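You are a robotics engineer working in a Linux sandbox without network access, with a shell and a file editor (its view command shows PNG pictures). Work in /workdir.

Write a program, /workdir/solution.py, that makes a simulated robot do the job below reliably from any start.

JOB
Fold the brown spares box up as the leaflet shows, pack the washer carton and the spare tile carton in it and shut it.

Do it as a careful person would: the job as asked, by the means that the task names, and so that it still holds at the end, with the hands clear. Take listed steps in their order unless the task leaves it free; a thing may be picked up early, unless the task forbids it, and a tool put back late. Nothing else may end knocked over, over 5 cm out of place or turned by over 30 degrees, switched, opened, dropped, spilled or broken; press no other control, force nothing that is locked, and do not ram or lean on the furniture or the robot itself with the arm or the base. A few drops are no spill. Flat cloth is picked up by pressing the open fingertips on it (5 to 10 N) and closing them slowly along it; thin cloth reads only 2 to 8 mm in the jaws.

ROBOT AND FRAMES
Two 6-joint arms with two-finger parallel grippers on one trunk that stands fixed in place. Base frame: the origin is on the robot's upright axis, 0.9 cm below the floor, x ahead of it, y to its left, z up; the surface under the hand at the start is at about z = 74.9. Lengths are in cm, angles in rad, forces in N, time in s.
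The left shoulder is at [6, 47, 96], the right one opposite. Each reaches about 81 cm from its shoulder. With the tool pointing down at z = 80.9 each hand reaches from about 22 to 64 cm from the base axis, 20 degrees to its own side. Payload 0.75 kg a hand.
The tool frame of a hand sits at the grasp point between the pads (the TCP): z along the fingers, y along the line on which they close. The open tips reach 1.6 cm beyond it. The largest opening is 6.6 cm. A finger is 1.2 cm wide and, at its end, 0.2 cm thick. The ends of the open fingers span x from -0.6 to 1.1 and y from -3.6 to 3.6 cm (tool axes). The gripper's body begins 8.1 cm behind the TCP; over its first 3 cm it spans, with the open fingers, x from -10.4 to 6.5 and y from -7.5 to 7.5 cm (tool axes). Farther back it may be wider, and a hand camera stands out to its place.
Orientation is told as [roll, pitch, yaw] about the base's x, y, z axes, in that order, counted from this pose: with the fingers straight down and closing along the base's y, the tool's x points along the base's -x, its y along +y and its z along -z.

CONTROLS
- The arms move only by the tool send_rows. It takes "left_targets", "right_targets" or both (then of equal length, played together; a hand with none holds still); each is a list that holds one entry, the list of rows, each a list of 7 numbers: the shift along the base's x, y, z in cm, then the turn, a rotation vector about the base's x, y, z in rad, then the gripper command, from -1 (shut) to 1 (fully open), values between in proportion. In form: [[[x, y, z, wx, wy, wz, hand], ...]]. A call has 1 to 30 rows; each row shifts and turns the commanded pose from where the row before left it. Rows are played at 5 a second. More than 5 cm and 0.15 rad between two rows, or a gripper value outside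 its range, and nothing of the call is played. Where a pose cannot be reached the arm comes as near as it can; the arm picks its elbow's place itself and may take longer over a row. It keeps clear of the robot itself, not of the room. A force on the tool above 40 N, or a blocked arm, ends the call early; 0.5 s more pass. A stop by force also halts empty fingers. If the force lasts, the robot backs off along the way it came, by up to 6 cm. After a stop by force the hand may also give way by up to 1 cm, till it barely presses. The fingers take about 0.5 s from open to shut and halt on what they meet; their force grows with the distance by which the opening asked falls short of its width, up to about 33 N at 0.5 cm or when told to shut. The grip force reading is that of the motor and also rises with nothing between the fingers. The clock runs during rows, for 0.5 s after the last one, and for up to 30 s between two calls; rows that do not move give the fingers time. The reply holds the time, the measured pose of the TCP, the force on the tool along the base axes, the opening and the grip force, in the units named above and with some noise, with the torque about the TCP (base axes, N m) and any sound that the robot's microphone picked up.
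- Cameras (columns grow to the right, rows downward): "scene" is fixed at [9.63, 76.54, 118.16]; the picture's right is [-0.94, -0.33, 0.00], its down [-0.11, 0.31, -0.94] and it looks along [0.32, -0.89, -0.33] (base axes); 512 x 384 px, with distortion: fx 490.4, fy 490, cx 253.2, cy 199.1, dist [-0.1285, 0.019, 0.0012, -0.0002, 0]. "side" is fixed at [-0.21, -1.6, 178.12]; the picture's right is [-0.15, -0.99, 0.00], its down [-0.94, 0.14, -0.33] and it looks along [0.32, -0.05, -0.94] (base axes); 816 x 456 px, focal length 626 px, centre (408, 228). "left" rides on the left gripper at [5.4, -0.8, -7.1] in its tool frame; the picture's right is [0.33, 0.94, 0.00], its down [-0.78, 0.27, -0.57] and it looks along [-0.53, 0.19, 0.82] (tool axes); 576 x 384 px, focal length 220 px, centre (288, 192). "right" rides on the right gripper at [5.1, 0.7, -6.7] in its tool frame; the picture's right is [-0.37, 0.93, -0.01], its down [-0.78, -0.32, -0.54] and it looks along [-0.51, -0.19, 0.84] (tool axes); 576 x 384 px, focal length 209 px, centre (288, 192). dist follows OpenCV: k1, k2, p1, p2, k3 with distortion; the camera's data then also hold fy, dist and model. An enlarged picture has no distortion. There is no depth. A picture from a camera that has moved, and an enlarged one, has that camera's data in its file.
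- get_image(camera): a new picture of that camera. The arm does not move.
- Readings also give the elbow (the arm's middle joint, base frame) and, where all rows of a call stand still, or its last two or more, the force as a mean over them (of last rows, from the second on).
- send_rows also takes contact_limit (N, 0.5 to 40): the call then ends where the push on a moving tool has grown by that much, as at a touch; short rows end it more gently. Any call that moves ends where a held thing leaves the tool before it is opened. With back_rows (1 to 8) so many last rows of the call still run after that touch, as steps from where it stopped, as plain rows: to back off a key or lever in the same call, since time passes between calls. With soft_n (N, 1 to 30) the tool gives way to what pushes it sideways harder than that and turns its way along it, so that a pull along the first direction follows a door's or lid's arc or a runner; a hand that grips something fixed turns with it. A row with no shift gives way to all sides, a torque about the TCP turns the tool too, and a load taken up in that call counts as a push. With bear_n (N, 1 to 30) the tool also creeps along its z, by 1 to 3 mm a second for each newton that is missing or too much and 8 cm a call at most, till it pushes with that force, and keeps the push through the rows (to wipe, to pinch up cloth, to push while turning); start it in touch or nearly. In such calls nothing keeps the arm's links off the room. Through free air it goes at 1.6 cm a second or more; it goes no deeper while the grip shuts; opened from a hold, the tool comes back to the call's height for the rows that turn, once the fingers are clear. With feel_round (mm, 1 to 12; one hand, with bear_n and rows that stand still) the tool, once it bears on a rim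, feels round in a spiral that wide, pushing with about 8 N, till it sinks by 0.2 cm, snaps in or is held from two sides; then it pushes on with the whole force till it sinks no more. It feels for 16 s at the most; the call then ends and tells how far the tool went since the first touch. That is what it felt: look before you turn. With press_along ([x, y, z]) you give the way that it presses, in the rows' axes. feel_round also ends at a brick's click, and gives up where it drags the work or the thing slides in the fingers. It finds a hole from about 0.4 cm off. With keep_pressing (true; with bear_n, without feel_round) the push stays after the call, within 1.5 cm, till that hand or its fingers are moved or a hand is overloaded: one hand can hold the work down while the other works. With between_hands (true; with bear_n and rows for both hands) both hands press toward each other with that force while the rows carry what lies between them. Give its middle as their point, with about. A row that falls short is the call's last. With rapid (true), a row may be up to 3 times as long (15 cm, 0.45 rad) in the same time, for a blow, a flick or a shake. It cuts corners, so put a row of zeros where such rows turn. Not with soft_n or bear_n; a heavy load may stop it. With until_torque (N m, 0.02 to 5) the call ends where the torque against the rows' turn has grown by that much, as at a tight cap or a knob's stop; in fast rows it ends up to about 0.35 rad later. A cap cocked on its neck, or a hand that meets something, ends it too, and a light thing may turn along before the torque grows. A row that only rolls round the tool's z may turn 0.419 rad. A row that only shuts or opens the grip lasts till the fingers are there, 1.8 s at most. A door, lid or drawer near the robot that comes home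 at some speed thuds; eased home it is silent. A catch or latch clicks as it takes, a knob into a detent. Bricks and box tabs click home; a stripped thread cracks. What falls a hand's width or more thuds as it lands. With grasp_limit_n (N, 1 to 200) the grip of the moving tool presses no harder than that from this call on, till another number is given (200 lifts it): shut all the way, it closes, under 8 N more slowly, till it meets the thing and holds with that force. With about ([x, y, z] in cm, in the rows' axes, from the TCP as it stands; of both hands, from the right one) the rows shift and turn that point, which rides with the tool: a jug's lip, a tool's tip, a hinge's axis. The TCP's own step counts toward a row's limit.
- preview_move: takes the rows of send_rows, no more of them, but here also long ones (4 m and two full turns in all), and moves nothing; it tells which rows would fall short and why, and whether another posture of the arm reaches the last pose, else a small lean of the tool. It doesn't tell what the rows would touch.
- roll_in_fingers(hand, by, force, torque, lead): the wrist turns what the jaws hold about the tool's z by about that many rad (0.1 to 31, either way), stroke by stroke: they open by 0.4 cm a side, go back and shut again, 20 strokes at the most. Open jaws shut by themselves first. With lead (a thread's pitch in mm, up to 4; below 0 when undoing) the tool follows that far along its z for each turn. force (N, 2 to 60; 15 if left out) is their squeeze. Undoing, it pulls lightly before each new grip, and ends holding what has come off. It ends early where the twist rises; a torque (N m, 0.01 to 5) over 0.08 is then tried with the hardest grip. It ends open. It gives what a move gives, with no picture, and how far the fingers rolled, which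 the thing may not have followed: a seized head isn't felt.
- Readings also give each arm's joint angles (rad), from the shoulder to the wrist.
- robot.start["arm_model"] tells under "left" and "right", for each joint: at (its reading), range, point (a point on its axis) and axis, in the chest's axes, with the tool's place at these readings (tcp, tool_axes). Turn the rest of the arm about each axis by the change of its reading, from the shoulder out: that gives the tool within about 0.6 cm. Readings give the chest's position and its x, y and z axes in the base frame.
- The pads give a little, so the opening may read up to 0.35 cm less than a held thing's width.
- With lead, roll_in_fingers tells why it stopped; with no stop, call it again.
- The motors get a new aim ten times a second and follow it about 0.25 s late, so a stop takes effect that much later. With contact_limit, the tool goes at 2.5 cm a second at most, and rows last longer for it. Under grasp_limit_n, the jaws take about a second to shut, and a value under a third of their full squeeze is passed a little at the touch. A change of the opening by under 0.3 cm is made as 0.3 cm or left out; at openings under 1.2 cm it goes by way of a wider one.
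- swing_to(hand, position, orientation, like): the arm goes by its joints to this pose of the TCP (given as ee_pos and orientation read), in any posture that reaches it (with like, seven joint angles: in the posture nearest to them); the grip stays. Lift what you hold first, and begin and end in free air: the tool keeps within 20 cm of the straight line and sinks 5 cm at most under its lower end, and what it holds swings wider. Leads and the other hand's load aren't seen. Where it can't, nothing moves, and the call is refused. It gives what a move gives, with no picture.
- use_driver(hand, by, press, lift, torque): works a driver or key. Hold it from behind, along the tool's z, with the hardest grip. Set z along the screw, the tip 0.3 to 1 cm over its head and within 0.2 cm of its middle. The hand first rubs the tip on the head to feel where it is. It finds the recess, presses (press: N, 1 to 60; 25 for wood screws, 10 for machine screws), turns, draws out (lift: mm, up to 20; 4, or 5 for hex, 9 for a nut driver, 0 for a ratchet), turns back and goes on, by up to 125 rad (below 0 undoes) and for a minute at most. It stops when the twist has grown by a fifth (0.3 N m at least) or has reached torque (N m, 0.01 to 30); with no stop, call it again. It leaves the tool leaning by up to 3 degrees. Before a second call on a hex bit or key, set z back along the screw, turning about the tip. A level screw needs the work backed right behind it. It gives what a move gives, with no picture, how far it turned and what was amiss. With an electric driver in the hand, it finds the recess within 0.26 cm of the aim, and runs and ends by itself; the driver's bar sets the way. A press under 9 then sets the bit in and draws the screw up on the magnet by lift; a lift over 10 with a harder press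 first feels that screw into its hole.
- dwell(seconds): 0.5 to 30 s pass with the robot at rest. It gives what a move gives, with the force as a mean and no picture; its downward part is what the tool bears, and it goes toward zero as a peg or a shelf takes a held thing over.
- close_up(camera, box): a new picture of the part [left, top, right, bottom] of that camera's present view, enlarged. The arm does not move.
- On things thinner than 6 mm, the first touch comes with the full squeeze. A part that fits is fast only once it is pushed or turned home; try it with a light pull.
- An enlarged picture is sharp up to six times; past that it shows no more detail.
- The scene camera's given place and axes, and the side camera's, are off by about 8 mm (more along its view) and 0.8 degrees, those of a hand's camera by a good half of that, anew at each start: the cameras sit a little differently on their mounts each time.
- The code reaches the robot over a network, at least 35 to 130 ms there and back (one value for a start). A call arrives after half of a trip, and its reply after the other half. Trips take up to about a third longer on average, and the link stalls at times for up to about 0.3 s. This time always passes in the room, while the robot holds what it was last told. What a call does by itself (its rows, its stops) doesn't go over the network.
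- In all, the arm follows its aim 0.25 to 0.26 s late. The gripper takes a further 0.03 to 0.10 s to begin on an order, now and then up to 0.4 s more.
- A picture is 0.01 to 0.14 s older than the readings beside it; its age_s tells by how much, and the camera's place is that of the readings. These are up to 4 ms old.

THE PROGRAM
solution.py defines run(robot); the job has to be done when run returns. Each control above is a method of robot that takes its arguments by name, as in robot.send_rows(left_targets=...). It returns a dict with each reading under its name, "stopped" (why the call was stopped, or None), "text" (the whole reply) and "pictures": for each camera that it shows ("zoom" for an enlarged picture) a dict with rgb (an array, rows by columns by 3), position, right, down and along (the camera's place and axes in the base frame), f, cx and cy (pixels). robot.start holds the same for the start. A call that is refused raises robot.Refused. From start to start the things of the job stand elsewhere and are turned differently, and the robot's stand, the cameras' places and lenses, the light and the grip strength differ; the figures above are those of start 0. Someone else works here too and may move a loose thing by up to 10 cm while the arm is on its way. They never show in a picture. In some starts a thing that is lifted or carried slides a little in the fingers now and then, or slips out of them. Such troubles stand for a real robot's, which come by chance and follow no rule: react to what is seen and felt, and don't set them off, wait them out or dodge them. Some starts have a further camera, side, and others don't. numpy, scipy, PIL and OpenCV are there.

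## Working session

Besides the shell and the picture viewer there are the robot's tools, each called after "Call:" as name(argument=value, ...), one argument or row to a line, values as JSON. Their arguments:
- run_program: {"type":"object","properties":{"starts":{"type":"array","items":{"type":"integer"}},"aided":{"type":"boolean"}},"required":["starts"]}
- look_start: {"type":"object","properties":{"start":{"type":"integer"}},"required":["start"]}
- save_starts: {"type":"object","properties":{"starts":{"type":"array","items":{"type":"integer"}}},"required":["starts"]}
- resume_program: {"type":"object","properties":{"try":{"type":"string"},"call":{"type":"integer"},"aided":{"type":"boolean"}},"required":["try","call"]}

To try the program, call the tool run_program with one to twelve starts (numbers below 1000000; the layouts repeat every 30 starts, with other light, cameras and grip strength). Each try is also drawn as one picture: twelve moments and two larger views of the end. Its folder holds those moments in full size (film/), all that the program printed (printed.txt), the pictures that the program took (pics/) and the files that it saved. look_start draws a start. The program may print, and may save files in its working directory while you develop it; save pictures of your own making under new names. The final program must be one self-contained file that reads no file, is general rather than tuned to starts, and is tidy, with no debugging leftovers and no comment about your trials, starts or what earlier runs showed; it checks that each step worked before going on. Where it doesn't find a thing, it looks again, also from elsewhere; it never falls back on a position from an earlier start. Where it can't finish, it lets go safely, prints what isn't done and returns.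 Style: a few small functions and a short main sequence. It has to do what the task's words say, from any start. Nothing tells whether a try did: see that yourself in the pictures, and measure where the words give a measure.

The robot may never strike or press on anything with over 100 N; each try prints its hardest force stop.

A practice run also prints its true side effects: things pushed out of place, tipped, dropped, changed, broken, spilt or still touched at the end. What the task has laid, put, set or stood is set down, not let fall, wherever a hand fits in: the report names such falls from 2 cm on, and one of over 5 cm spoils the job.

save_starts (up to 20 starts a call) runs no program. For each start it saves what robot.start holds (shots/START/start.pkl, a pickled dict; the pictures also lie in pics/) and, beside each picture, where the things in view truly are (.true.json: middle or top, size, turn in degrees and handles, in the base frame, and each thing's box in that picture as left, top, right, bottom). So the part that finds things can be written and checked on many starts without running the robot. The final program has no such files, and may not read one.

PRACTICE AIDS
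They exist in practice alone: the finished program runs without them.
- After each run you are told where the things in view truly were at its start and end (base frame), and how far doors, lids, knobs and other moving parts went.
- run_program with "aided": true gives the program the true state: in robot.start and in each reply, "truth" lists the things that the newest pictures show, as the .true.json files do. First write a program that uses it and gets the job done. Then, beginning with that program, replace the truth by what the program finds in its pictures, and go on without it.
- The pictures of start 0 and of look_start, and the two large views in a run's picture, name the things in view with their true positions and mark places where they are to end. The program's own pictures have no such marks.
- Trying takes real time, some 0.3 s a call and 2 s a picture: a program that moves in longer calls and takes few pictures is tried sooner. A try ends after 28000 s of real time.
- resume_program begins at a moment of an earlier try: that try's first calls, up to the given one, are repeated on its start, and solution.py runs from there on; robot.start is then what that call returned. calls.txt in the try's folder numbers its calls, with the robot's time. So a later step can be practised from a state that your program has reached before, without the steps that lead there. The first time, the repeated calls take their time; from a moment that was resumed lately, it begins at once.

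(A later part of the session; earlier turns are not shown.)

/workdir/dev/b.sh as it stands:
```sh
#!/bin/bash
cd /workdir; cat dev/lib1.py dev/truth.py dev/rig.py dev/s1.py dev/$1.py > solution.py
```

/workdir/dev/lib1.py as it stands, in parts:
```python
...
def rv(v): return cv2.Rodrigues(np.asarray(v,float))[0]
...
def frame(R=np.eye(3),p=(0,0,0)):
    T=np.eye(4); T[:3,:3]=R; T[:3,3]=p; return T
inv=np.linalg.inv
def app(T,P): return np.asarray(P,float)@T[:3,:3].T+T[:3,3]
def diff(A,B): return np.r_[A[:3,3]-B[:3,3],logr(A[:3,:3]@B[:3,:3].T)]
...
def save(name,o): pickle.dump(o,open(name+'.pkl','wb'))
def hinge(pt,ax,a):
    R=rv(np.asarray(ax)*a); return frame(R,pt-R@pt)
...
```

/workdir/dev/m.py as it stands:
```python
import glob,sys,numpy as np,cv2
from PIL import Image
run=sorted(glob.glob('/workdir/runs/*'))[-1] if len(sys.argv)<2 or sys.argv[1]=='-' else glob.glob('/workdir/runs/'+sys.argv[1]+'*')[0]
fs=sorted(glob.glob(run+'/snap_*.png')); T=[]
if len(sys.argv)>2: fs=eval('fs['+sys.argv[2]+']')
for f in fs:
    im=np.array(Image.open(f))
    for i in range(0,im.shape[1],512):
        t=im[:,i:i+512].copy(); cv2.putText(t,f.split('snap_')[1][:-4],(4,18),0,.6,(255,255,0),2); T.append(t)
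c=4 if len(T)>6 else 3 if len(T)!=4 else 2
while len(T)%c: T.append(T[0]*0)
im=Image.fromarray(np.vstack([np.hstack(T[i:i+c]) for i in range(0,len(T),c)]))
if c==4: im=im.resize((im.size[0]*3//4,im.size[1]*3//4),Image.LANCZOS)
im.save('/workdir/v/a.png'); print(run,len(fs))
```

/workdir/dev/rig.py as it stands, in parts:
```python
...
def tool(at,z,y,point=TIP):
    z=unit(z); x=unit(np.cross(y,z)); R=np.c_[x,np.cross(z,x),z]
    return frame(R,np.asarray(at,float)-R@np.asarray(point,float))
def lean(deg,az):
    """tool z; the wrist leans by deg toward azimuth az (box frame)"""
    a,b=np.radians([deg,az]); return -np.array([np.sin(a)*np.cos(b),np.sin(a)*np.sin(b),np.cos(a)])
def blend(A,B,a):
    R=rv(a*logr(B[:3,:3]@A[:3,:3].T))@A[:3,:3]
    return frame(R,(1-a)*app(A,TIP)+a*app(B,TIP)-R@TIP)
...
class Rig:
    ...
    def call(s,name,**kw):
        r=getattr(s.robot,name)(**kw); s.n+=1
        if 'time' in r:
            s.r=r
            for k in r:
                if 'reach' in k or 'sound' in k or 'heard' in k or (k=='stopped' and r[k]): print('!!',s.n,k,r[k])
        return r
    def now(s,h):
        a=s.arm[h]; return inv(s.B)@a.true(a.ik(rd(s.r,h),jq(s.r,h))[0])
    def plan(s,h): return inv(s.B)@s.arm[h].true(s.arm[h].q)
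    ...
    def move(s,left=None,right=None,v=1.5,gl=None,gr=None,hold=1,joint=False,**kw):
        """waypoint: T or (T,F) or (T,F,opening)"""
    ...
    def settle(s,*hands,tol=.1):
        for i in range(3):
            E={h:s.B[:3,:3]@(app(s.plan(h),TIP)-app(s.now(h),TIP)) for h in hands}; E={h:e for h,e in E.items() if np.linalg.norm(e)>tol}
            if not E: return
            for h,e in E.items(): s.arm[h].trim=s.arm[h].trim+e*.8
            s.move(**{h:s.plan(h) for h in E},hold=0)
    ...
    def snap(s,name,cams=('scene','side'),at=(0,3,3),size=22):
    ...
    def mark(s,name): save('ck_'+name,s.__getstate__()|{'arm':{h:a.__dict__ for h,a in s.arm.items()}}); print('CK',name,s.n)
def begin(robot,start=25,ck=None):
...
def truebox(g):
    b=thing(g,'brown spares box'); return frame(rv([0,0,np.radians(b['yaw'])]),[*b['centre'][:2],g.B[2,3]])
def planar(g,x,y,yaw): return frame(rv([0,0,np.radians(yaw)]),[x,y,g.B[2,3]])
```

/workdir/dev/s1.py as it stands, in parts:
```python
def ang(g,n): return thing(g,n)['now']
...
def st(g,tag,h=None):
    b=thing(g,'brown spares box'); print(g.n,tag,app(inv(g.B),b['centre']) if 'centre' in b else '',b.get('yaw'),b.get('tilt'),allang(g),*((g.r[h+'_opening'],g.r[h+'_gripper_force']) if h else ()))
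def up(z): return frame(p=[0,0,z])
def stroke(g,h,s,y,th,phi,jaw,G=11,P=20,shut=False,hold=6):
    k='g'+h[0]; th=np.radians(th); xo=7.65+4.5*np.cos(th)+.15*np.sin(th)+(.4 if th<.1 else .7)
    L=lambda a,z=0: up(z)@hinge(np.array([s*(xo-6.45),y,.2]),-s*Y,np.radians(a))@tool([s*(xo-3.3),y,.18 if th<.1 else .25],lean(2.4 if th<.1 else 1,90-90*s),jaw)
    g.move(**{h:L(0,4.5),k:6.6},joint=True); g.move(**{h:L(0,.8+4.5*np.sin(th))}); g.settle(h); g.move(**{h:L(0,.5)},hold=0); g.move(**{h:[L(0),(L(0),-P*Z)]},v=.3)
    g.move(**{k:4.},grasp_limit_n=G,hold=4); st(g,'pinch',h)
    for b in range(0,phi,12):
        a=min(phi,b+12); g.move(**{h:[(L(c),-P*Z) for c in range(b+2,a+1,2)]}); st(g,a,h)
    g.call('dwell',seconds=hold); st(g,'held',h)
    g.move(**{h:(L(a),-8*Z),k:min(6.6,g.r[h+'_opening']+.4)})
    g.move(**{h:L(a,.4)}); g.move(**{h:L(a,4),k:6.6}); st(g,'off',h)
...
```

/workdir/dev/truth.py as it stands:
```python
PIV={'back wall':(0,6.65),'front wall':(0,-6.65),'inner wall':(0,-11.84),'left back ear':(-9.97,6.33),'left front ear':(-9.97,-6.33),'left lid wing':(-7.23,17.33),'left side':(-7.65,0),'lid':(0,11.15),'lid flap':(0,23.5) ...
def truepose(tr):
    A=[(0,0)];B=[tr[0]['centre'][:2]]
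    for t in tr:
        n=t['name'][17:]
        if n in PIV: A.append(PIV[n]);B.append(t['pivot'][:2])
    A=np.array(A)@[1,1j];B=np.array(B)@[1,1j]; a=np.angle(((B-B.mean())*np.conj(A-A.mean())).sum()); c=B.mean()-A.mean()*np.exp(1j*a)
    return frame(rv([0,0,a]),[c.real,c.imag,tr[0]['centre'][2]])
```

Call:
run_program(
  starts=[25],
  aided=true,
)

```text
start 25: the program ran to its end; ended at 133 s after 59 calls; force stops 0; side effects: spares box right side is still touched; picture: runs/032_start25/film.png
truly, at the start (base frame, cm): brown spares box middle [33.1, -1.1, 73.2], turned -98.0 degrees; washer carton middle [30.9, 19.5, 74.0], turned 36.0 degrees; brown spares box inside top [33.2, -1.1, 73.3], turned -98.0 degrees; spare tile carton middle [42.1, 13.7, 74.0], turned 139.0 degrees; brown spares box right side middle [31.6, -10.9, 73.2], turned to -0.0 degrees (shut 90.0, open 0.0); brown spares box back wall middle [41.9, -2.4, 73.2], turned to -0.0 degrees (shut 90.0, open 0.0); brown spares box right back ear middle [40.4, -12.1, 73.2], turned to 0.0 degrees (shut 90.0, open 0.0); brown spares box front wall middle [24.2, 0.3, 73.2], turned to -0.0 degrees (shut 90.0, open 0.0); brown spares box right front ear middle [22.5, -9.5, 73.2], turned to -0.0 degrees (shut 90.0, open 0.0); brown spares box wall top middle [21.7, 0.6, 73.2], turned to -0.0 degrees (shut 90.0, open 0.0); brown spares box left side middle [34.5, 8.8, 73.2], turned to -0.0 degrees (shut 90.0, open 0.0); brown spares box left back ear middle [43.3, 7.4, 73.2], turned to 0.0 degrees (shut 90.0, open 0.0); brown spares box lid middle [50.2, -3.6, 73.2], turned to -0.0 degrees (shut 90.0, open 0.0); brown spares box right lid wing middle [49.2, -12.4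, 73.2], turned to 0.0 degrees (shut 90.0, open 0.0); brown spares box inner wall middle [19.2, 1.0, 73.2], turned to 0.0 degrees (shut 90.0, open 0.0); leaflet middle [62.8, 29.7, 86.3], turned -92.0 degrees
truly, at the end (base frame, cm): brown spares box middle [34.0, 1.0, 73.5], turned -99.0 degrees; washer carton middle [29.8, 30.1, 74.0], turned -1.0 degrees; brown spares box inside top [34.1, 1.0, 73.6], turned -99.0 degrees; spare tile carton middle [40.8, 30.2, 74.0], turned -180.0 degrees; brown spares box right side middle [32.6, -7.7, 75.7], turned to 58.6 degrees (shut 90.0, open 0.0); brown spares box right back ear middle [41.3, -9.1, 75.7], turned to 0.0 degrees (shut 90.0, open 0.0); brown spares box right front ear middle [23.5, -6.2, 75.7], turned to 0.0 degrees (shut 90.0, open 0.0); brown spares box back wall middle [42.8, -0.5, 73.5], turned to 0.5 degrees (shut 90.0, open 0.0); brown spares box front wall middle [25.2, 2.4, 73.5], turned to 0.0 degrees (shut 90.0, open 0.0); brown spares box wall top middle [22.6, 2.8, 73.5], turned to -0.0 degrees (shut 90.0, open 0.0); brown spares box inner wall middle [20.1, 3.3, 73.5], turned to -0.0 degrees (shut 90.0, open 0.0); brown spares box right lid wing middle [49.9, -10.6, 73.9], turned to 0.0 degrees (shut 90.0, open 0.0); brown spares box left side middle [35.6, 10.8, 73.2], turned to 1.8 degrees (shut 90.0, open 0.0); brown spares box lid middle [51.1, -1.8, 73.6], turned to -0.0 degrees (shut 90.0, open 0.0); leaflet middle [62.8, 29.7, 86.3], turned -92.0 degrees; brown spares box left back ear middle [44.3, 9.3, 73.2], turned to 0.2 degrees (shut 90.0, open 0.0)
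truly, parts that move: brown spares box right side turns from 90 (shut) to 0 (open) degrees: -0 at the start, -0 to 58.6 on the way, 58.6 at the end; brown spares box back wall turns from 90 (shut) to 0 (open) degrees: -0 at the start, -0 to 0.5 on the way, 0.5 at the end; brown spares box right back ear turns from 90 (shut) to 0 (open) degrees: 0 at the start, 0 to 0 on the way, 0 at the end; brown spares box front wall turns from 90 (shut) to 0 (open) degrees: -0 at the start, -0 to -0 on the way, 0 at the end; brown spares box right front ear turns from 90 (shut) to 0 (open) degrees: -0 at the start, -0 to -0 on the way, 0 at the end; brown spares box wall top turns from 90 (shut) to 0 (open) degrees: -0 at the start, -0 to -0 on the way, -0 at the end; brown spares box left side turns from 90 (shut) to 0 (open) degrees: -0 at the start, -0 to 1.8 on the way, 1.8 at the end; brown spares box left back ear turns from 90 (shut) to 0 (open) degrees: 0 at the start, 0 to 0.2 on the way, 0.2 at the end
25 pinch [0.04 0.02 0.15] -98.0 0  6.05 8.6
26 12 [0.04 0.02 0.15] -98.0 0 RS=17 5.94 9.7
27 24 [0.04 0.02 0.15] -98.0 0 RS=33 5.76 8.6
28 held [0.04 0.02 0.15] -98.0 0 RS=33 5.76 9.3
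31 off [-0.06  0.01  0.15] -98.0 0 RS=14 6.58 0.0
39 pinch [0.2  0.03 0.15] -99.0 0 RS=15 5.72 6.4
40 12 [0.2  0.03 0.15] -99.0 0 RS=31 5.39 6.8
41 24 [0.2  0.03 0.15] -99.0 0 RS=44 4.99 4.9
42 36 [-0.11  0.09  0.15] -99.0 0 RS=51 4.31 2.9
43 held [-0.11  0.09  0.15] -99.0 0 RS=51 4.31 3.5
46 off [-0.23  0.17  0.15] -99.0 0 RS=26 6.6 0.0
54 touch [-0.21  0.07  0.15] -99.0 0 RS=29 1.94 9.6
55 55 [-0.15  0.28  0.15] -99.0 0 LS=1 RS=53 0.88 12.5
56 70 [-0.87  0.37  0.35] -99.0 2 LS=1 RS=53 0.81 10.6
57 90 [-1.89  0.41  0.45] -99.0 2 LS=2 RS=59 0.81 10.7
CK held 59
```

```bash
cd /workdir; cat > dev/e13.py <<'E'
def run(robot):
    g=begin(robot,ck='032_start25/ck_held')
    g.snap('a',('scene','side'),at=(7,0,3),size=6)
    im=robot.close_up(camera='right',box=[200,130,380,250])['pictures']['zoom']['rgb']; Image.fromarray(cv2.resize((255*(im/255)**.5).astype('u1'),(512,384))).save('snap_100_z.png'); g.snap('b',('right',))
E
dev/b.sh e13
```

```text
(no output)
```

Call:
resume_program(
  try="032_start25",
  call=59,
  aided=true,
)

```text
start 25: the program ran to its end; ended at 134 s after 4 calls; force stops 0; side effects: spares box right side is still touched; picture: runs/033_start25/film.png
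truly, at the start (base frame, cm): brown spares box middle [33.1, -1.1, 73.2], turned -98.0 degrees; washer carton middle [30.9, 19.5, 74.0], turned 36.0 degrees; brown spares box inside top [33.2, -1.1, 73.3], turned -98.0 degrees; spare tile carton middle [42.1, 13.7, 74.0], turned 139.0 degrees; brown spares box right side middle [31.6, -10.9, 73.2], turned to -0.0 degrees (shut 90.0, open 0.0); brown spares box back wall middle [41.9, -2.4, 73.2], turned to -0.0 degrees (shut 90.0, open 0.0); brown spares box right back ear middle [40.4, -12.1, 73.2], turned to 0.0 degrees (shut 90.0, open 0.0); brown spares box front wall middle [24.2, 0.3, 73.2], turned to -0.0 degrees (shut 90.0, open 0.0); brown spares box right front ear middle [22.5, -9.5, 73.2], turned to -0.0 degrees (shut 90.0, open 0.0); brown spares box wall top middle [21.7, 0.6, 73.2], turned to -0.0 degrees (shut 90.0, open 0.0); brown spares box left side middle [34.5, 8.8, 73.2], turned to -0.0 degrees (shut 90.0, open 0.0); brown spares box left back ear middle [43.3, 7.4, 73.2], turned to 0.0 degrees (shut 90.0, open 0.0); brown spares box lid middle [50.2, -3.6, 73.2], turned to -0.0 degrees (shut 90.0, open 0.0); brown spares box right lid wing middle [49.2, -12.4, 73.2], turned to 0.0 degrees (shut 90.0, open 0.0); brown spares box inner wall middle [19.2, 1.0, 73.2], turned to 0.0 degrees (shut 90.0, open 0.0); leaflet middle [62.8, 29.7, 86.3], turned -92.0 degrees
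truly, at the end (base frame, cm): brown spares box middle [34.0, 1.0, 73.5], turned -99.0 degrees; washer carton middle [29.8, 30.1, 74.0], turned -1.0 degrees; brown spares box inside top [34.1, 0.9, 73.6], turned -99.0 degrees; spare tile carton middle [40.8, 30.2, 74.0], turned -180.0 degrees; brown spares box right side middle [32.6, -7.7, 75.7], turned to 58.6 degrees (shut 90.0, open 0.0); brown spares box right back ear middle [41.3, -9.1, 75.7], turned to 0.0 degrees (shut 90.0, open 0.0); brown spares box right front ear middle [23.5, -6.2, 75.7], turned to 0.0 degrees (shut 90.0, open 0.0); brown spares box back wall middle [42.8, -0.5, 73.5], turned to 0.5 degrees (shut 90.0, open 0.0); brown spares box front wall middle [25.2, 2.4, 73.5], turned to 0.0 degrees (shut 90.0, open 0.0); brown spares box wall top middle [22.6, 2.8, 73.5], turned to -0.0 degrees (shut 90.0, open 0.0); brown spares box inner wall middle [20.1, 3.3, 73.5], turned to -0.0 degrees (shut 90.0, open 0.0); brown spares box right lid wing middle [49.9, -10.6, 73.9], turned to 0.0 degrees (shut 90.0, open 0.0); brown spares box left side middle [35.6, 10.8, 73.2], turned to 1.8 degrees (shut 90.0, open 0.0); brown spares box lid middle [51.1, -1.8, 73.6], turned to -0.0 degrees (shut 90.0, open 0.0); leaflet middle [62.8, 29.7, 86.3], turned -92.0 degrees; brown spares box left back ear middle [44.3, 9.3, 73.2], turned to 0.2 degrees (shut 90.0, open 0.0)
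truly, parts that move: brown spares box right side turns from 90 (shut) to 0 (open) degrees: -0 at the start, -0 to 58.6 on the way, 58.6 at the end; brown spares box back wall turns from 90 (shut) to 0 (open) degrees: -0 at the start, -0 to 0.5 on the way, 0.5 at the end; brown spares box right back ear turns from 90 (shut) to 0 (open) degrees: 0 at the start, 0 to 0 on the way, 0 at the end; brown spares box front wall turns from 90 (shut) to 0 (open) degrees: -0 at the start, -0 to -0 on the way, 0 at the end; brown spares box right front ear turns from 90 (shut) to 0 (open) degrees: -0 at the start, -0 to -0 on the way, 0 at the end; brown spares box wall top turns from 90 (shut) to 0 (open) degrees: -0 at the start, -0 to -0 on the way, -0 at the end; brown spares box left side turns from 90 (shut) to 0 (open) degrees: -0 at the start, -0 to 1.8 on the way, 1.8 at the end; brown spares box left back ear turns from 90 (shut) to 0 (open) degrees: 0 at the start, 0 to 0.2 on the way, 0.2 at the end
```

```bash
cd /workdir; python3 dev/m.py
```

```text
/workdir/runs/033_start25 3
```

View /workdir/v/a.png

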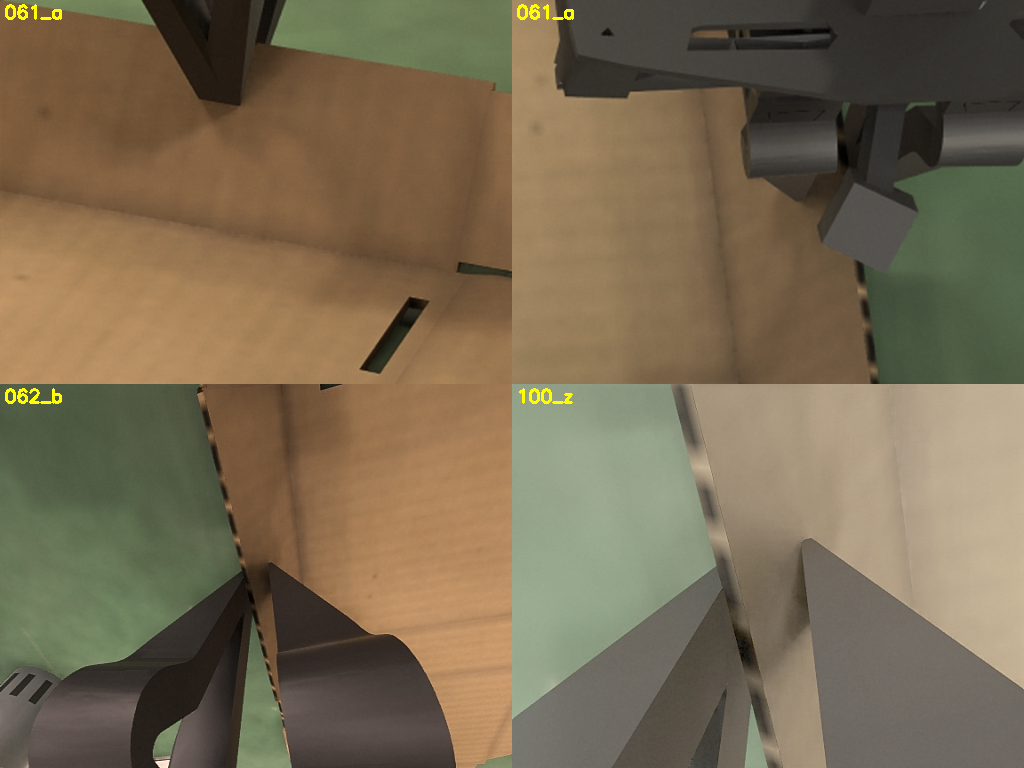

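```bash
cd /workdir; cat >> dev/s1.py <<'E'
AZ={'left':270,'right':90}; SG={'left':-1,'right':1}
def away(h): return tool([0,SG[h]*20,12],lean(20,AZ[h]),-X if h=='right' else X)
def holdpose(h,x,y,z=.3,t=45): return tool([x,y,z+.55*np.sin(np.radians(t))],lean(t,AZ[h]),X*SG[h])
def hold(g,h,x,y,P=16,t=45):
    k='g'+h[0]; H=holdpose(h,x,y,t=t)
    g.move(**{h:up(7)@H,k:0},joint=True,grasp_limit_n=10); g.move(**{h:up(.6)@H},hold=0); g.move(**{h:[H,(H,-P*Z)]},v=.4)
def unhold(g,h): g.move(**{h:[g.plan(h),up(7)@g.plan(h)]})
def sidefold(g,h,s,y,th,top=165):
    k='g'+h[0]; jaw=X*SG[h]; O=[.25,3.35*s*jaw[0],1.6]
    def P(a,r): 
        c,sn=np.cos(np.radians(a)),np.sin(np.radians(a)); return np.array([s*(7.65+r*c+.15*sn),y,.15+r*sn-.15*c])
    e=P(th,4.5); zl=max(.15,e[2]-1.5)
    T=lambda p,t=0,w=6.6: (tool(p,lean(t,AZ[h]),jaw,[.25,(w/2+.05)*s*jaw[0],1.6]),np.zeros(3),w)
    g.move(**{h:T([e[0]+s*.7,y,6])[0],k:6.6},joint=True); g.move(**{h:T([e[0]+s*.7,y,zl])}); g.settle(h)
    g.move(**{h:T([e[0]-s*.3,y,zl])},v=.4); st(g,'push',h)
    g.move(**{h:[T(P(a,4.5)-[s*.3,0,e[2]-zl]) for a in np.linspace(th,75,8)[1:]]},v=.5); st(g,'up',h); g.snap('up')
    g.move(**{h:[T(P(a,3.5)+[0,0,.1],20*(a-80)/(top-80),max(0,6.6-(a-80)/9)) for a in np.linspace(90,top,9)]},v=.5); st(g,'over',h); g.snap('over')
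    g.call('dwell',seconds=10); g.move(**{h:up(6)@frame(p=[-s*2,0,0])@g.plan(h)},v=.7); st(g,'rest',h)
E
cat > dev/e13.py <<'E'
def run(robot):
    g=begin(robot,ck='032_start25/ck_held'); g.B=truebox(g); A=g.B.copy(); G=g.plan('right'); C=planar(g,35,2,-180)
    g.move(right=[inv(A)@blend(A,C,a)@G for a in np.linspace(0,1,12)[1:]],v=.8); g.B=C; st(g,'carried','right')
    g.move(right=up(-.4)@G); g.move(gr=4); g.move(right=up(5)@G); st(g,'down'); g.move(right=up(8)@holdpose('right',0,14),joint=True); g.B=truebox(g)
    stroke(g,'left',-1,-3,0,24,-X,G=10); g.B=truebox(g); g.mark('c')
    hold(g,'right',-1,4.5); sidefold(g,'left',-1,-4,ang(g,'left side')); unhold(g,'right'); g.mark('d')
E
dev/b.sh e13
```

```text
(no output)
```

Call:
resume_program(
  try="032_start25",
  call=59,
  aided=true,
)

```text
start 25: the program ran to its end; ended at 242 s after 40 calls; force stops 0; side effects: none; picture: runs/034_start25/film.png
truly, at the start (base frame, cm): brown spares box middle [33.1, -1.1, 73.2], turned -98.0 degrees; washer carton middle [30.9, 19.5, 74.0], turned 36.0 degrees; brown spares box inside top [33.2, -1.1, 73.3], turned -98.0 degrees; spare tile carton middle [42.1, 13.7, 74.0], turned 139.0 degrees; brown spares box right side middle [31.6, -10.9, 73.2], turned to -0.0 degrees (shut 90.0, open 0.0); brown spares box back wall middle [41.9, -2.4, 73.2], turned to -0.0 degrees (shut 90.0, open 0.0); brown spares box right back ear middle [40.4, -12.1, 73.2], turned to 0.0 degrees (shut 90.0, open 0.0); brown spares box front wall middle [24.2, 0.3, 73.2], turned to -0.0 degrees (shut 90.0, open 0.0); brown spares box right front ear middle [22.5, -9.5, 73.2], turned to -0.0 degrees (shut 90.0, open 0.0); brown spares box wall top middle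 [21.7, 0.6, 73.2], turned to -0.0 degrees (shut 90.0, open 0.0); brown spares box left side middle [34.5, 8.8, 73.2], turned to -0.0 degrees (shut 90.0, open 0.0); brown spares box left back ear middle [43.3, 7.4, 73.2], turned to 0.0 degrees (shut 90.0, open 0.0); brown spares box lid middle [50.2, -3.6, 73.2], turned to -0.0 degrees (shut 90.0, open 0.0); brown spares box right lid wing middle [49.2, -12.4, 73.2], turned to 0.0 degrees (shut 90.0, open 0.0); brown spares box inner wall middle [19.2, 1.0, 73.2], turned to 0.0 degrees (shut 90.0, open 0.0); leaflet middle [62.8, 29.7, 86.3], turned -92.0 degrees
truly, at the end (base frame, cm): brown spares box middle [35.2, 2.8, 73.2], turned -177.0 degrees; washer carton middle [29.8, 30.1, 74.0], turned -1.0 degrees; brown spares box inside top [35.2, 2.7, 73.3], turned -177.0 degrees; spare tile carton middle [40.8, 30.2, 74.0], turned -180.0 degrees; brown spares box back wall middle [35.7, -6.1, 73.2], turned to -0.0 degrees (shut 90.0, open 0.0); brown spares box front wall middle [34.8, 11.7, 73.2], turned to 0.0 degrees (shut 90.0, open 0.0); brown spares box wall top middle [34.6, 14.3, 73.2], turned to -0.0 degrees (shut 90.0, open 0.0); brown spares box left side middle [45.1, 3.3, 73.5], turned to 9.5 degrees (shut 90.0, open 0.0); brown spares box left front ear middle [44.6, 12.5, 73.5], turned to 0.1 degrees (shut 90.0, open 0.0); brown spares box left back ear middle [45.5, -5.5, 73.5], turned to 0.2 degrees (shut 90.0, open 0.0); brown spares box inner wall middle [34.5, 16.9, 73.2], turned to -0.0 degrees (shut 90.0, open 0.0); brown spares box right back ear middle [26.1, -6.5, 74.3], turned to -0.0 degrees (shut 90.0, open 0.0); brown spares box lid middle [36.1, -14.5, 73.2], turned to 0.0 degrees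 (shut 90.0, open 0.0); brown spares box right side middle [25.6, 2.4, 74.4], turned to 32.0 degrees (shut 90.0, open 0.0); brown spares box right front ear middle [25.2, 11.5, 74.4], turned to -0.0 degrees (shut 90.0, open 0.0); brown spares box left lid wing middle [44.9, -14.3, 73.2], turned to 0.3 degrees (shut 90.0, open 0.0)
truly, parts that move: brown spares box right side turns from 90 (shut) to 0 (open) degrees: -0 at the start, -0 to 60 on the way, 32 at the end; brown spares box back wall turns from 90 (shut) to 0 (open) degrees: -0 at the start, -0 to 0.5 on the way, -0 at the end; brown spares box right back ear turns from 90 (shut) to 0 (open) degrees: 0 at the start, 0 to 0 on the way, -0 at the end; brown spares box front wall turns from 90 (shut) to 0 (open) degrees: -0 at the start, -0 to -0 on the way, 0 at the end; brown spares box right front ear turns from 90 (shut) to 0 (open) degrees: -0 at the start, -0 to -0 on the way, -0 at the end; brown spares box wall top turns from 90 (shut) to 0 (open) degrees: -0 at the start, -0 to -0 on the way, -0 at the end; brown spares box left side turns from 90 (shut) to 0 (open) degrees: -0 at the start, -0 to 15.5 on the way, 9.5 at the end; brown spares box left back ear turns from 90 (shut) to 0 (open) degrees: 0 at the start, 0 to 0.2 on the way, 0.2 at the end
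60 carried [-0.2  -0.5   0.45] -179.0 2 LS=2 RS=59 0.79 10.2
63 down [-0.8  -0.4   0.15] 180.0 0 LS=1 RS=32
75 pinch [-0.2  -0.1   0.15] 180.0 0 LS=1 6.05 9.2
76 12 [ 0.1  -0.2   0.15] -179.0 0 LS=16 5.79 8.2
77 24 [ 0.1  -0.2   0.15] -179.0 0 LS=9 4.07 0.1
78 held [ 0.1  -0.2   0.15] -179.0 0 LS=9 4.07 0.1
81 off [ 0.2  -0.2   0.15] -179.0 0 LS=9 6.56 0.1
CK c 81
90 push [0.   0.   0.15] -179.0 0 LS=9 RS=32 6.6 1.8
91 up [ 0.4  -0.11  0.15] -177.0 0 LS=10 RS=32 6.56 0.0
94 over [ 0.4  -0.11  0.15] -177.0 0 LS=10 RS=32 0.09 0.0
98 rest [ 0.4  -0.11  0.15] -177.0 0 LS=10 RS=32 0.09 0.1
CK d 99
```

```bash
cd /workdir; python3 dev/m.py
```

```text
/workdir/runs/034_start25 2
```

View /workdir/v/a.png

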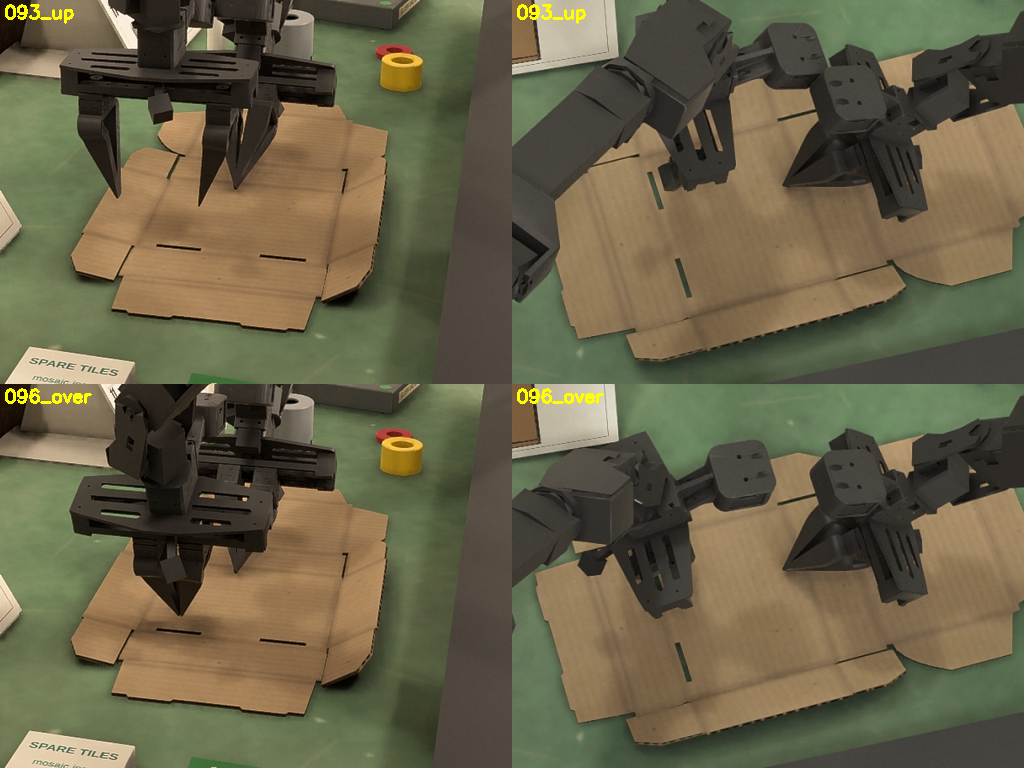

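```bash
cd /workdir; python3 - <<'E'
s=open('dev/s1.py').read()
s=s.replace("""    for b in range(0,phi,12):
""","""    w=g.r[h+'_opening']; I=[.25,-(w/2+.15)*s*jaw[0],1.6]; piv=app(g.now(h),I); T0=L(0); T0=frame(p=piv-app(T0,I))@T0; print(piv,g.B[:3,:3].T@g.r[h+'_ft_force'])
    L=lambda a,z=0: up(z)@hinge(piv,-s*Y,np.radians(a))@T0
    for b in range(0,phi,12):
""")
s=s.replace("g.r[h+'_gripper_force'])","g.r[h+'_gripper_force'],g.B[:3,:3].T@g.r[h+'_ft_force'])")
a=s.index("def sidefold")
s=s[:a]+'''def sidefold(g,h,s,y,th,top=165):
    k='g'+h[0]; jaw=X*SG[h]
    def P(a,r): 
        c,sn=np.cos(np.radians(a)),np.sin(np.radians(a)); return np.array([s*(7.65+r*c+.15*sn),y,.15+r*sn-.15*c])
    T=lambda p,t=0,w=6.6,o=0: (tool(p,rv(s*Y*np.radians(o))@lean(t,AZ[h]),jaw,[.25,(w/2+.05)*s*jaw[0],1.6]),np.zeros(3),w)
    e=P(th,4.5); zl=max(.3,e[2]-1.5)
    g.move(**{h:T([e[0]+s*.7,y,6],0,6.6,10)[0],k:6.6},joint=True); g.move(**{h:T([e[0]+s*.7,y,zl],0,6.6,10)})
    g.move(**{h:T([e[0]-s*.7,y,zl],0,6.6,10)},v=.4); st(g,'push',h)
    g.move(**{h:[T([s*9.5,y,1.5],0,6.6,10),T([s*7.9,y,2.8],0,6.6,5)]},v=.5); st(g,'up',h)
    g.move(**{h:[T(P(a,3.3)+[0,0,.1],20*(a-90)/(top-90),max(0,6.6-(a-90)/9)) for a in np.linspace(100,top,9)]},v=.5); st(g,'over',h); g.snap('over')
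    g.call('dwell',seconds=10); g.move(**{h:up(6)@frame(p=[s*2,0,0])@g.plan(h)},v=.7); st(g,'rest',h)
'''
open('dev/s1.py','w').write(s)
E
cat > dev/e13.py <<'E'
def run(robot):
    g=begin(robot,ck='032_start25/ck_held'); g.B=truebox(g); A=g.B.copy(); G=g.plan('right'); C=planar(g,35,2,-180)
    g.move(right=[inv(A)@blend(A,C,a)@G for a in np.linspace(0,1,12)[1:]],v=.8); g.B=C; st(g,'carried','right')
    g.move(right=up(-.4)@G); g.move(gr=4); g.move(right=up(5)@G); st(g,'down'); g.move(right=up(8)@holdpose('right',0,14),joint=True); g.B=truebox(g)
    stroke(g,'left',-1,-3,0,24,-X,G=10); g.B=truebox(g)
    stroke(g,'left',-1,-3,ang(g,'left side'),44,-X,G=5); g.B=truebox(g); g.mark('c')
    hold(g,'right',0,4.5); sidefold(g,'left',-1,-4,ang(g,'left side')); unhold(g,'right'); g.mark('d')
    g.move(right=up(8)@holdpose('right',0,14),joint=True); g.B=truebox(g)
    hold(g,'left',0,-4.5); sidefold(g,'right',1,4,ang(g,'right side'),175); unhold(g,'left'); g.mark('e')
E
dev/b.sh e13
```

```text
(no output)
```

Call:
resume_program(
  try="032_start25",
  call=59,
  aided=true,
)

```text
start 25: the program ran to its end; ended at 330 s after 68 calls; force stops 0; side effects: none; picture: runs/035_start25/film.png
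truly, at the start (base frame, cm): brown spares box middle [33.1, -1.1, 73.2], turned -98.0 degrees; washer carton middle [30.9, 19.5, 74.0], turned 36.0 degrees; brown spares box inside top [33.2, -1.1, 73.3], turned -98.0 degrees; spare tile carton middle [42.1, 13.7, 74.0], turned 139.0 degrees; brown spares box right side middle [31.6, -10.9, 73.2], turned to -0.0 degrees (shut 90.0, open 0.0); brown spares box back wall middle [41.9, -2.4, 73.2], turned to -0.0 degrees (shut 90.0, open 0.0); brown spares box right back ear middle [40.4, -12.1, 73.2], turned to 0.0 degrees (shut 90.0, open 0.0); brown spares box front wall middle [24.2, 0.3, 73.2], turned to -0.0 degrees (shut 90.0, open 0.0); brown spares box right front ear middle [22.5, -9.5, 73.2], turned to -0.0 degrees (shut 90.0, open 0.0); brown spares box wall top middle [21.7, 0.6, 73.2], turned to -0.0 degrees (shut 90.0, open 0.0); brown spares box left side middle [34.5, 8.8, 73.2], turned to -0.0 degrees (shut 90.0, open 0.0); brown spares box left back ear middle [43.3, 7.4, 73.2], turned to 0.0 degrees (shut 90.0, open 0.0); brown spares box lid middle [50.2, -3.6, 73.2], turned to -0.0 degrees (shut 90.0, open 0.0); brown spares box right lid wing middle [49.2, -12.4, 73.2], turned to 0.0 degrees (shut 90.0, open 0.0); brown spares box inner wall middle [19.2, 1.0, 73.2], turned to 0.0 degrees (shut 90.0, open 0.0); leaflet middle [62.8, 29.7, 86.3], turned -92.0 degrees
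truly, at the end (base frame, cm): brown spares box middle [33.4, 3.3, 73.2], turned -173.0 degrees; washer carton middle [29.8, 30.1, 74.0], turned -1.0 degrees; brown spares box inside top [33.4, 3.1, 73.3], turned -173.0 degrees; spare tile carton middle [40.8, 30.2, 74.0], turned -180.0 degrees; brown spares box right back ear middle [25.1, -6.7, 74.3], turned to -0.0 degrees (shut 90.0, open 0.0); brown spares box right side middle [23.9, 2.1, 74.3], turned to 31.3 degrees (shut 90.0, open 0.0); brown spares box front wall middle [32.3, 12.2, 73.2], turned to 0.1 degrees (shut 90.0, open 0.0); brown spares box wall top middle [31.9, 14.7, 73.2], turned to -0.0 degrees (shut 90.0, open 0.0); brown spares box back wall middle [34.6, -5.5, 73.2], turned to -0.0 degrees (shut 90.0, open 0.0); brown spares box inner wall middle [31.6, 17.3, 73.2], turned to -0.0 degrees (shut 90.0, open 0.0); brown spares box right front ear middle [22.7, 11.2, 74.3], turned to -0.1 degrees (shut 90.0, open 0.0); brown spares box left front ear middle [41.9, 13.7, 73.9], turned to 0.1 degrees (shut 90.0, open 0.0); brown spares box left side middle [43.1, 4.6, 73.9], turned to 19.7 degrees (shut 90.0, open 0.0); brown spares box right lid wing middle [26.9, -15.3, 73.2], turned to 0.0 degrees (shut 90.0, open 0.0); brown spares box lid middle [35.7, -13.9, 73.2], turned to 0.0 degrees (shut 90.0, open 0.0); brown spares box left back ear middle [44.3, -4.2, 73.9], turned to 0.2 degrees (shut 90.0, open 0.0)
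truly, parts that move: brown spares box right side turns from 90 (shut) to 0 (open) degrees: -0 at the start, -0 to 60 on the way, 31.3 at the end; brown spares box back wall turns from 90 (shut) to 0 (open) degrees: -0 at the start, -0 to 0.6 on the way, -0 at the end; brown spares box right back ear turns from 90 (shut) to 0 (open) degrees: 0 at the start, 0 to 0 on the way, -0 at the end; brown spares box front wall turns from 90 (shut) to 0 (open) degrees: -0 at the start, -0 to 0.1 on the way, 0.1 at the end; brown spares box right front ear turns from 90 (shut) to 0 (open) degrees: -0 at the start, -0.1 to -0 on the way, -0.1 at the end; brown spares box wall top turns from 90 (shut) to 0 (open) degrees: -0 at the start, -0 to -0 on the way, -0 at the end; brown spares box left side turns from 90 (shut) to 0 (open) degrees: -0 at the start, -0 to 48.4 on the way, 19.7 at the end; brown spares box left back ear turns from 90 (shut) to 0 (open) degrees: 0 at the start, 0 to 0.2 on the way, 0.2 at the end
60 carried [-0.2  -0.5   0.45] -179.0 2 LS=2 RS=59 0.79 10.2 [2.2 6.1 1.5]
63 down [-0.8  -0.4   0.15] 180.0 0 LS=1 RS=32
75 pinch [-0.1  -0.1   0.15] 180.0 0 LS=1 6.05 9.8 [-2.3  1.4 17.3]
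[-6.14 -2.95  0.17] [-2.3  1.4 17.3]
76 12 [-0.1  -0.1   0.15] -180.0 0 LS=16 5.87 8.9 [-5.   4.6 11. ]
77 24 [ 0.1  -0.1   0.15] -179.0 0 LS=19 5.28 0.1 [-1.6  3.4  7.6]
78 held [ 0.   -0.1   0.15] -179.0 0 LS=10 3.85 0.1 [0.2 0.9 9.1]
81 off [0.   0.   0.15] -179.0 0 LS=10 6.56 0.1 [ 0.3 -0.7 -2. ]
89 pinch [-0.   -0.1   0.15] -179.0 0 LS=10 6.01 2.9 [-2.73  4.05 16.7 ]
[-5.96 -3.35  0.19] [-2.73  4.05 16.7 ]
90 12 [ 0.39 -0.31  0.15] -178.0 0 LS=24 5.39 5.3 [-5.31  4.99  8.2 ]
91 24 [ 0.79 -0.41  0.15] -177.0 0 LS=31 4.82 4.0 [-4.32  4.68  8.2 ]
92 36 [ 0.89 -0.42  0.15] -176.0 0 LS=13 3.94 0.1 [-3.04  3.65  4.9 ]
93 44 [ 0.89 -0.42  0.15] -176.0 0 LS=13 3.89 0.1 [-2.86  2.35  7.6 ]
94 held [ 0.99 -0.42  0.15] -176.0 0 LS=13 3.89 0.1 [-1.66  2.33  7.5 ]
97 off [ 0.99 -0.42  0.15] -176.0 0 LS=13 6.6 0.0 [-2.82  4.65 -2.6 ]
CK c 97
104 push [ 0.1  -0.01  0.15] -176.0 0 LS=14 RS=32 6.6 0.1 [-6.53  6.97 -1.9 ]
105 up [ 0.98 -0.27  0.15] -173.0 1 BW=1 LS=48 RS=32 6.6 0.0 [-7.79  3.35 -2.8 ]
106 over [ 0.98 -0.27  0.15] -173.0 0 LS=20 RS=32 2.75 0.0 [-2.24  2.36 -2.6 ]
110 rest [ 0.98 -0.27  0.15] -173.0 0 LS=20 RS=32 0.0 25.7 [-0.09  0.11 -2.8 ]
CK d 111
!! 119 right hand out of reach, approached as far as the arm can row 4 (row 4: the arm would meet the robot's body; short by 1.3 cm and 0.0 rad)
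120 push [ 0.19 -0.12  0.15] -173.0 0 LS=20 RS=32 6.6 0.1 [5.12 2.29 2.1 ]
121 up [ 0.19 -0.12  0.15] -173.0 0 LS=20 RS=31 6.6 0.0 [2.03 3.38 0.2 ]
122 over [ 0.19 -0.12  0.15] -173.0 0 LS=20 RS=31 1.87 0.0 [-0.28 -0.67  1.8 ]
126 rest [ 0.19 -0.12  0.15] -173.0 0 LS=20 RS=31 0.0 26.0 [-2.64 -2.6  -2.  ]
CK e 127
```

```bash
cd /workdir; cat > dev/e14.py <<'E'
def run(robot):
    g=begin(robot,ck='035_start25/ck_c'); h='left'; s=-1; y=-3; jaw=-X; I=[.25,-3.45*s*jaw[0],1.6]
    T0=tool([-1,y,.3],lean(-2,180),jaw,I); piv=np.array([-1,y,.3]); L=lambda a,z=0: up(z)@hinge(piv,-s*Y,np.radians(a))@T0
    pr=lambda t: print(t,app(g.now(h),I),g.B[:3,:3].T@g.r[h+'_ft_force'],np.degrees(diff(g.now(h),g.plan(h))[3:]),g.arm[h].q,g.arm[h].trim)
    g.move(L(0,3),joint=True); g.move(L(0,1)); g.settle(h); b=0
    for a in(15,30,45,30,15,0): g.move([L(c,1) for c in np.linspace(b,a,6)[1:]]); pr(a); b=a
    g.move([L(0),(L(0),-20*Z)],v=.3); pr('press')
    for a in(15,30,45,30,15,0): g.move([(L(c),-20*Z) for c in np.linspace(b,a,6)[1:]]); pr(a); b=a
    g.move(L(0)); pr('un')
    for a in(15,30,45): g.move([L(c) for c in np.linspace(b,a,8)],bear_n=20,press_along=[0,0,-1],keep_pressing=True); pr(a); b=a
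    print(g.r['text']); g.move(L(45,2)); pr('up')
E
dev/b.sh e14
```

```text
(no output)
```

Call:
resume_program(
  try="035_start25",
  call=97,
  aided=true,
)

```text
start 25: the program ran to its end; ended at 280 s after 23 calls; force stops 0; side effects: spares box is still touched; picture: runs/036_start25/film.png
truly, at the start (base frame, cm): brown spares box middle [33.1, -1.1, 73.2], turned -98.0 degrees; washer carton middle [30.9, 19.5, 74.0], turned 36.0 degrees; brown spares box inside top [33.2, -1.1, 73.3], turned -98.0 degrees; spare tile carton middle [42.1, 13.7, 74.0], turned 139.0 degrees; brown spares box right side middle [31.6, -10.9, 73.2], turned to -0.0 degrees (shut 90.0, open 0.0); brown spares box back wall middle [41.9, -2.4, 73.2], turned to -0.0 degrees (shut 90.0, open 0.0); brown spares box right back ear middle [40.4, -12.1, 73.2], turned to 0.0 degrees (shut 90.0, open 0.0); brown spares box front wall middle [24.2, 0.3, 73.2], turned to -0.0 degrees (shut 90.0, open 0.0); brown spares box right front ear middle [22.5, -9.5, 73.2], turned to -0.0 degrees (shut 90.0, open 0.0); brown spares box wall top middle [21.7, 0.6, 73.2], turned to -0.0 degrees (shut 90.0, open 0.0); brown spares box left side middle [34.5, 8.8, 73.2], turned to -0.0 degrees (shut 90.0, open 0.0); brown spares box left back ear middle [43.3, 7.4, 73.2], turned to 0.0 degrees (shut 90.0, open 0.0); brown spares box lid middle [50.2, -3.6, 73.2], turned to -0.0 degrees (shut 90.0, open 0.0); brown spares box right lid wing middle [49.2, -12.4, 73.2], turned to 0.0 degrees (shut 90.0, open 0.0); brown spares box inner wall middle [19.2, 1.0, 73.2], turned to 0.0 degrees (shut 90.0, open 0.0); leaflet middle [62.8, 29.7, 86.3], turned -92.0 degrees
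truly, at the end (base frame, cm): brown spares box middle [34.1, 3.3, 73.2], turned -177.0 degrees; washer carton middle [29.8, 30.1, 74.0], turned -1.0 degrees; brown spares box inside top [34.1, 3.1, 73.3], turned -177.0 degrees; spare tile carton middle [40.8, 30.2, 74.0], turned -180.0 degrees; brown spares box front wall middle [33.5, 12.2, 73.2], turned to 0.1 degrees (shut 90.0, open 0.0); brown spares box left side middle [43.9, 3.9, 73.7], turned to 13.0 degrees (shut 90.0, open 0.0); brown spares box lid middle [35.1, -14.0, 73.2], turned to 0.1 degrees (shut 90.0, open 0.0); brown spares box wall top middle [33.4, 14.8, 73.2], turned to -0.0 degrees (shut 90.0, open 0.0); brown spares box left front ear middle [43.3, 13.0, 73.7], turned to 0.1 degrees (shut 90.0, open 0.0); brown spares box back wall middle [34.6, -5.6, 73.2], turned to -0.1 degrees (shut 90.0, open 0.0); brown spares box right side middle [24.5, 2.7, 74.4], turned to 31.9 degrees (shut 90.0, open 0.0); brown spares box inner wall middle [33.2, 17.3, 73.2], turned to -0.0 degrees (shut 90.0, open 0.0); brown spares box right lid wing middle [26.2, -14.8, 73.2], turned to 0.0 degrees (shut 90.0, open 0.0); brown spares box lid flap middle [35.6, -21.9, 73.2], turned to 0.0 degrees (shut 90.0, open 0.0); brown spares box left lid wing middle [44.0, -13.8, 73.2], turned to 0.3 degrees (shut 90.0, open 0.0); brown spares box left back ear middle [44.4, -5.0, 73.7], turned to 0.2 degrees (shut 90.0, open 0.0)
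truly, parts that move: brown spares box right side turns from 90 (shut) to 0 (open) degrees: -0 at the start, -0 to 60 on the way, 31.9 at the end; brown spares box back wall turns from 90 (shut) to 0 (open) degrees: -0 at the start, -0.1 to 0.5 on the way, -0.1 at the end; brown spares box right back ear turns from 90 (shut) to 0 (open) degrees: 0 at the start, 0 to 0 on the way, -0 at the end; brown spares box front wall turns from 90 (shut) to 0 (open) degrees: -0 at the start, -0 to 0.1 on the way, 0.1 at the end; brown spares box right front ear turns from 90 (shut) to 0 (open) degrees: -0 at the start, -0 to -0 on the way, -0 at the end; brown spares box wall top turns from 90 (shut) to 0 (open) degrees: -0 at the start, -0 to -0 on the way, -0 at the end; brown spares box left side turns from 90 (shut) to 0 (open) degrees: -0 at the start, -0 to 31 on the way, 13 at the end; brown spares box left back ear turns from 90 (shut) to 0 (open) degrees: 0 at the start, 0 to 0.2 on the way, 0.2 at the end
[-0.46 -0.06 -0.08]
15 [-0.63 -2.96  1.12] [ 1.42 -4.01  2.  ] [ 0.09 -0.12 -0.09] [ 1.01  0.75  1.46 -0.34  0.78 -0.26] [-0.46 -0.06 -0.08]
0 [-0.68 -3.07  1.15] [ 2.86 -4.91  0.5 ] [ 0.08  0.02 -0.37] [ 0.91  0.83  1.29 -0.01  0.96 -0.57] [-0.46 -0.06 -0.08]
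press [-0.66 -3.03  0.14] [-2.86  3.51 21.  ] [ 0.14 -0.2   0.12] [ 0.91  0.85  1.29 -0.01  0.94 -0.57] [-0.46 -0.06 -0.08]
15 [-0.63 -3.14  0.14] [-1.78  3.23 15.6 ] [ 0.15 -0.31  0.85] [ 1.01  0.77  1.46 -0.35  0.77 -0.25] [-0.46 -0.06 -0.08]
30 [-0.58 -3.13  0.11] [-3.05  6.63 10.8 ] [ 0.2  -0.41  0.3 ] [ 1.11  0.74  1.58 -0.77  0.72  0.19] [-0.46 -0.06 -0.08]
45 [-0.57 -3.19  0.04] [-1.56  4.92 18.2 ] [ 0.1  -0.31  0.27] [ 1.21  0.78  1.65 -1.15  0.83  0.59] [-0.46 -0.06 -0.08]
30 [-0.55 -3.21  0.11] [-0.17 -0.99 13.9 ] [-0.31 -0.18  0.03] [ 1.11  0.74  1.58 -0.77  0.72  0.19] [-0.46 -0.06 -0.08]
15 [-0.52 -3.18  0.15] [ 2.31 -2.87 22.3 ] [-0.37 -0.22 -0.11] [ 1.01  0.77  1.46 -0.35  0.77 -0.25] [-0.46 -0.06 -0.08]
0 [-0.55 -3.15  0.16] [ 1.3 -2.9 21.8] [-0.21 -0.6   0.23] [ 0.91  0.85  1.29 -0.01  0.94 -0.57] [-0.46 -0.06 -0.08]
un [-0.86 -2.92  0.36] [ 0.61 -1.25 -0.7 ] [0.08 0.03 0.03] [ 0.91  0.85  1.29 -0.01  0.94 -0.57] [-0.46 -0.06 -0.08]
15 [-1.37 -2.37  0.14] [ 3.29 -4.54 21.5 ] [ 1.31  1.16 -0.06] [ 1.01  0.77  1.46 -0.35  0.77 -0.25] [-0.46 -0.06 -0.08]
30 [-1.43 -2.22  0.12] [ 2.69 -4.6  18.  ] [ 1.54  1.71 -0.1 ] [ 1.11  0.74  1.58 -0.77  0.72  0.19] [-0.46 -0.06 -0.08]
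45 [-1.43 -2.18  0.04] [ 1.71 -2.73 20.3 ] [ 1.17  1.96 -0.12] [ 1.21  0.78  1.65 -1.15  0.83  0.59] [-0.46 -0.06 -0.08]
time: 278.4
left_ee_pos: [36.16, 4.82, 76.22]
left_orientation: [0.819, -0.038, -1.506]
left_ft_force: [-1.9, 2.6, 20.3]
left_still pressing with: 20
left_torque: [0.23, 0.33, -0.02]
left_opening: 6.4
left_gripper_force: 0.1
left_joint angles: [1.22, 0.803, 0.0, 1.623, -1.194, 0.841, 0.634]
left_elbow: [14.81, 22.8, 112.52]
right_ee_pos: [34.73, -12.86, 82.85]
right_orientation: [0.032, -0.778, 1.567]
right_ft_force: [2.7, 1.7, -1.5]
right_torque: [-0.03, 0.03, 0.02]
right_opening: 3.98
right_gripper_force: 0.1
right_joint angles: [0.602, 0.414, 0.0, 2.084, 1.356, 0.654, -2.121]
right_elbow: [20.41, -37.11, 121.11]
left joints allow a turn about the tool's z of: [3.665, -2.269]
chest position: [-0.01, 0.0, 95.99]
chest axes: [[1.0, 0.0, 0.0003], [0.0, 1.0, 0.0], [-0.0003, 0.0, 1.0]]
up [-0.63 -3.16  0.15] [0.24 1.99 0.7 ] [-0.29  0.21 -0.35] [ 1.21  0.73  1.66 -1.12  0.85  0.54] [-0.46 -0.06 -0.08]
```

```bash
cd /workdir; head -7 runs/036*/printed.txt
```

```text
15 [-0.57 -3.24  0.84] [-2.23  5.37 -1.7 ] [-0.6  -0.41 -0.1 ] [ 1.01  0.75  1.46 -0.34  0.78 -0.26] [-0.46 -0.06 -0.08]
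30 [-0.54 -3.22  0.86] [-2.4   4.38 -2.9 ] [-0.21 -0.38  0.27] [ 1.11  0.72  1.58 -0.76  0.74  0.17] [-0.46 -0.06 -0.08]
45 [-0.63 -3.17  1.05] [-0.06  0.51  2.5 ] [-0.17 -0.46  0.32] [ 1.21  0.75  1.65 -1.13  0.84  0.56] [-0.46 -0.06 -0.08]
30 [-0.67 -3.18  0.88] [ 0.28 -0.32 -2.2 ] [-0.22 -0.21 -0.12] [ 1.11  0.72  1.58 -0.76  0.74  0.17] [-0.46 -0.06 -0.08]
15 [-0.63 -2.96  1.12] [ 1.42 -4.01  2.  ] [ 0.09 -0.12 -0.09] [ 1.01  0.75  1.46 -0.34  0.78 -0.26] [-0.46 -0.06 -0.08]
0 [-0.68 -3.07  1.15] [ 2.86 -4.91  0.5 ] [ 0.08  0.02 -0.37] [ 0.91  0.83  1.29 -0.01  0.96 -0.57] [-0.46 -0.06 -0.08]
press [-0.66 -3.03  0.14] [-2.86  3.51 21.  ] [ 0.14 -0.2   0.12] [ 0.91  0.85  1.29 -0.01  0.94 -0.57] [-0.46 -0.06 -0.08]
```

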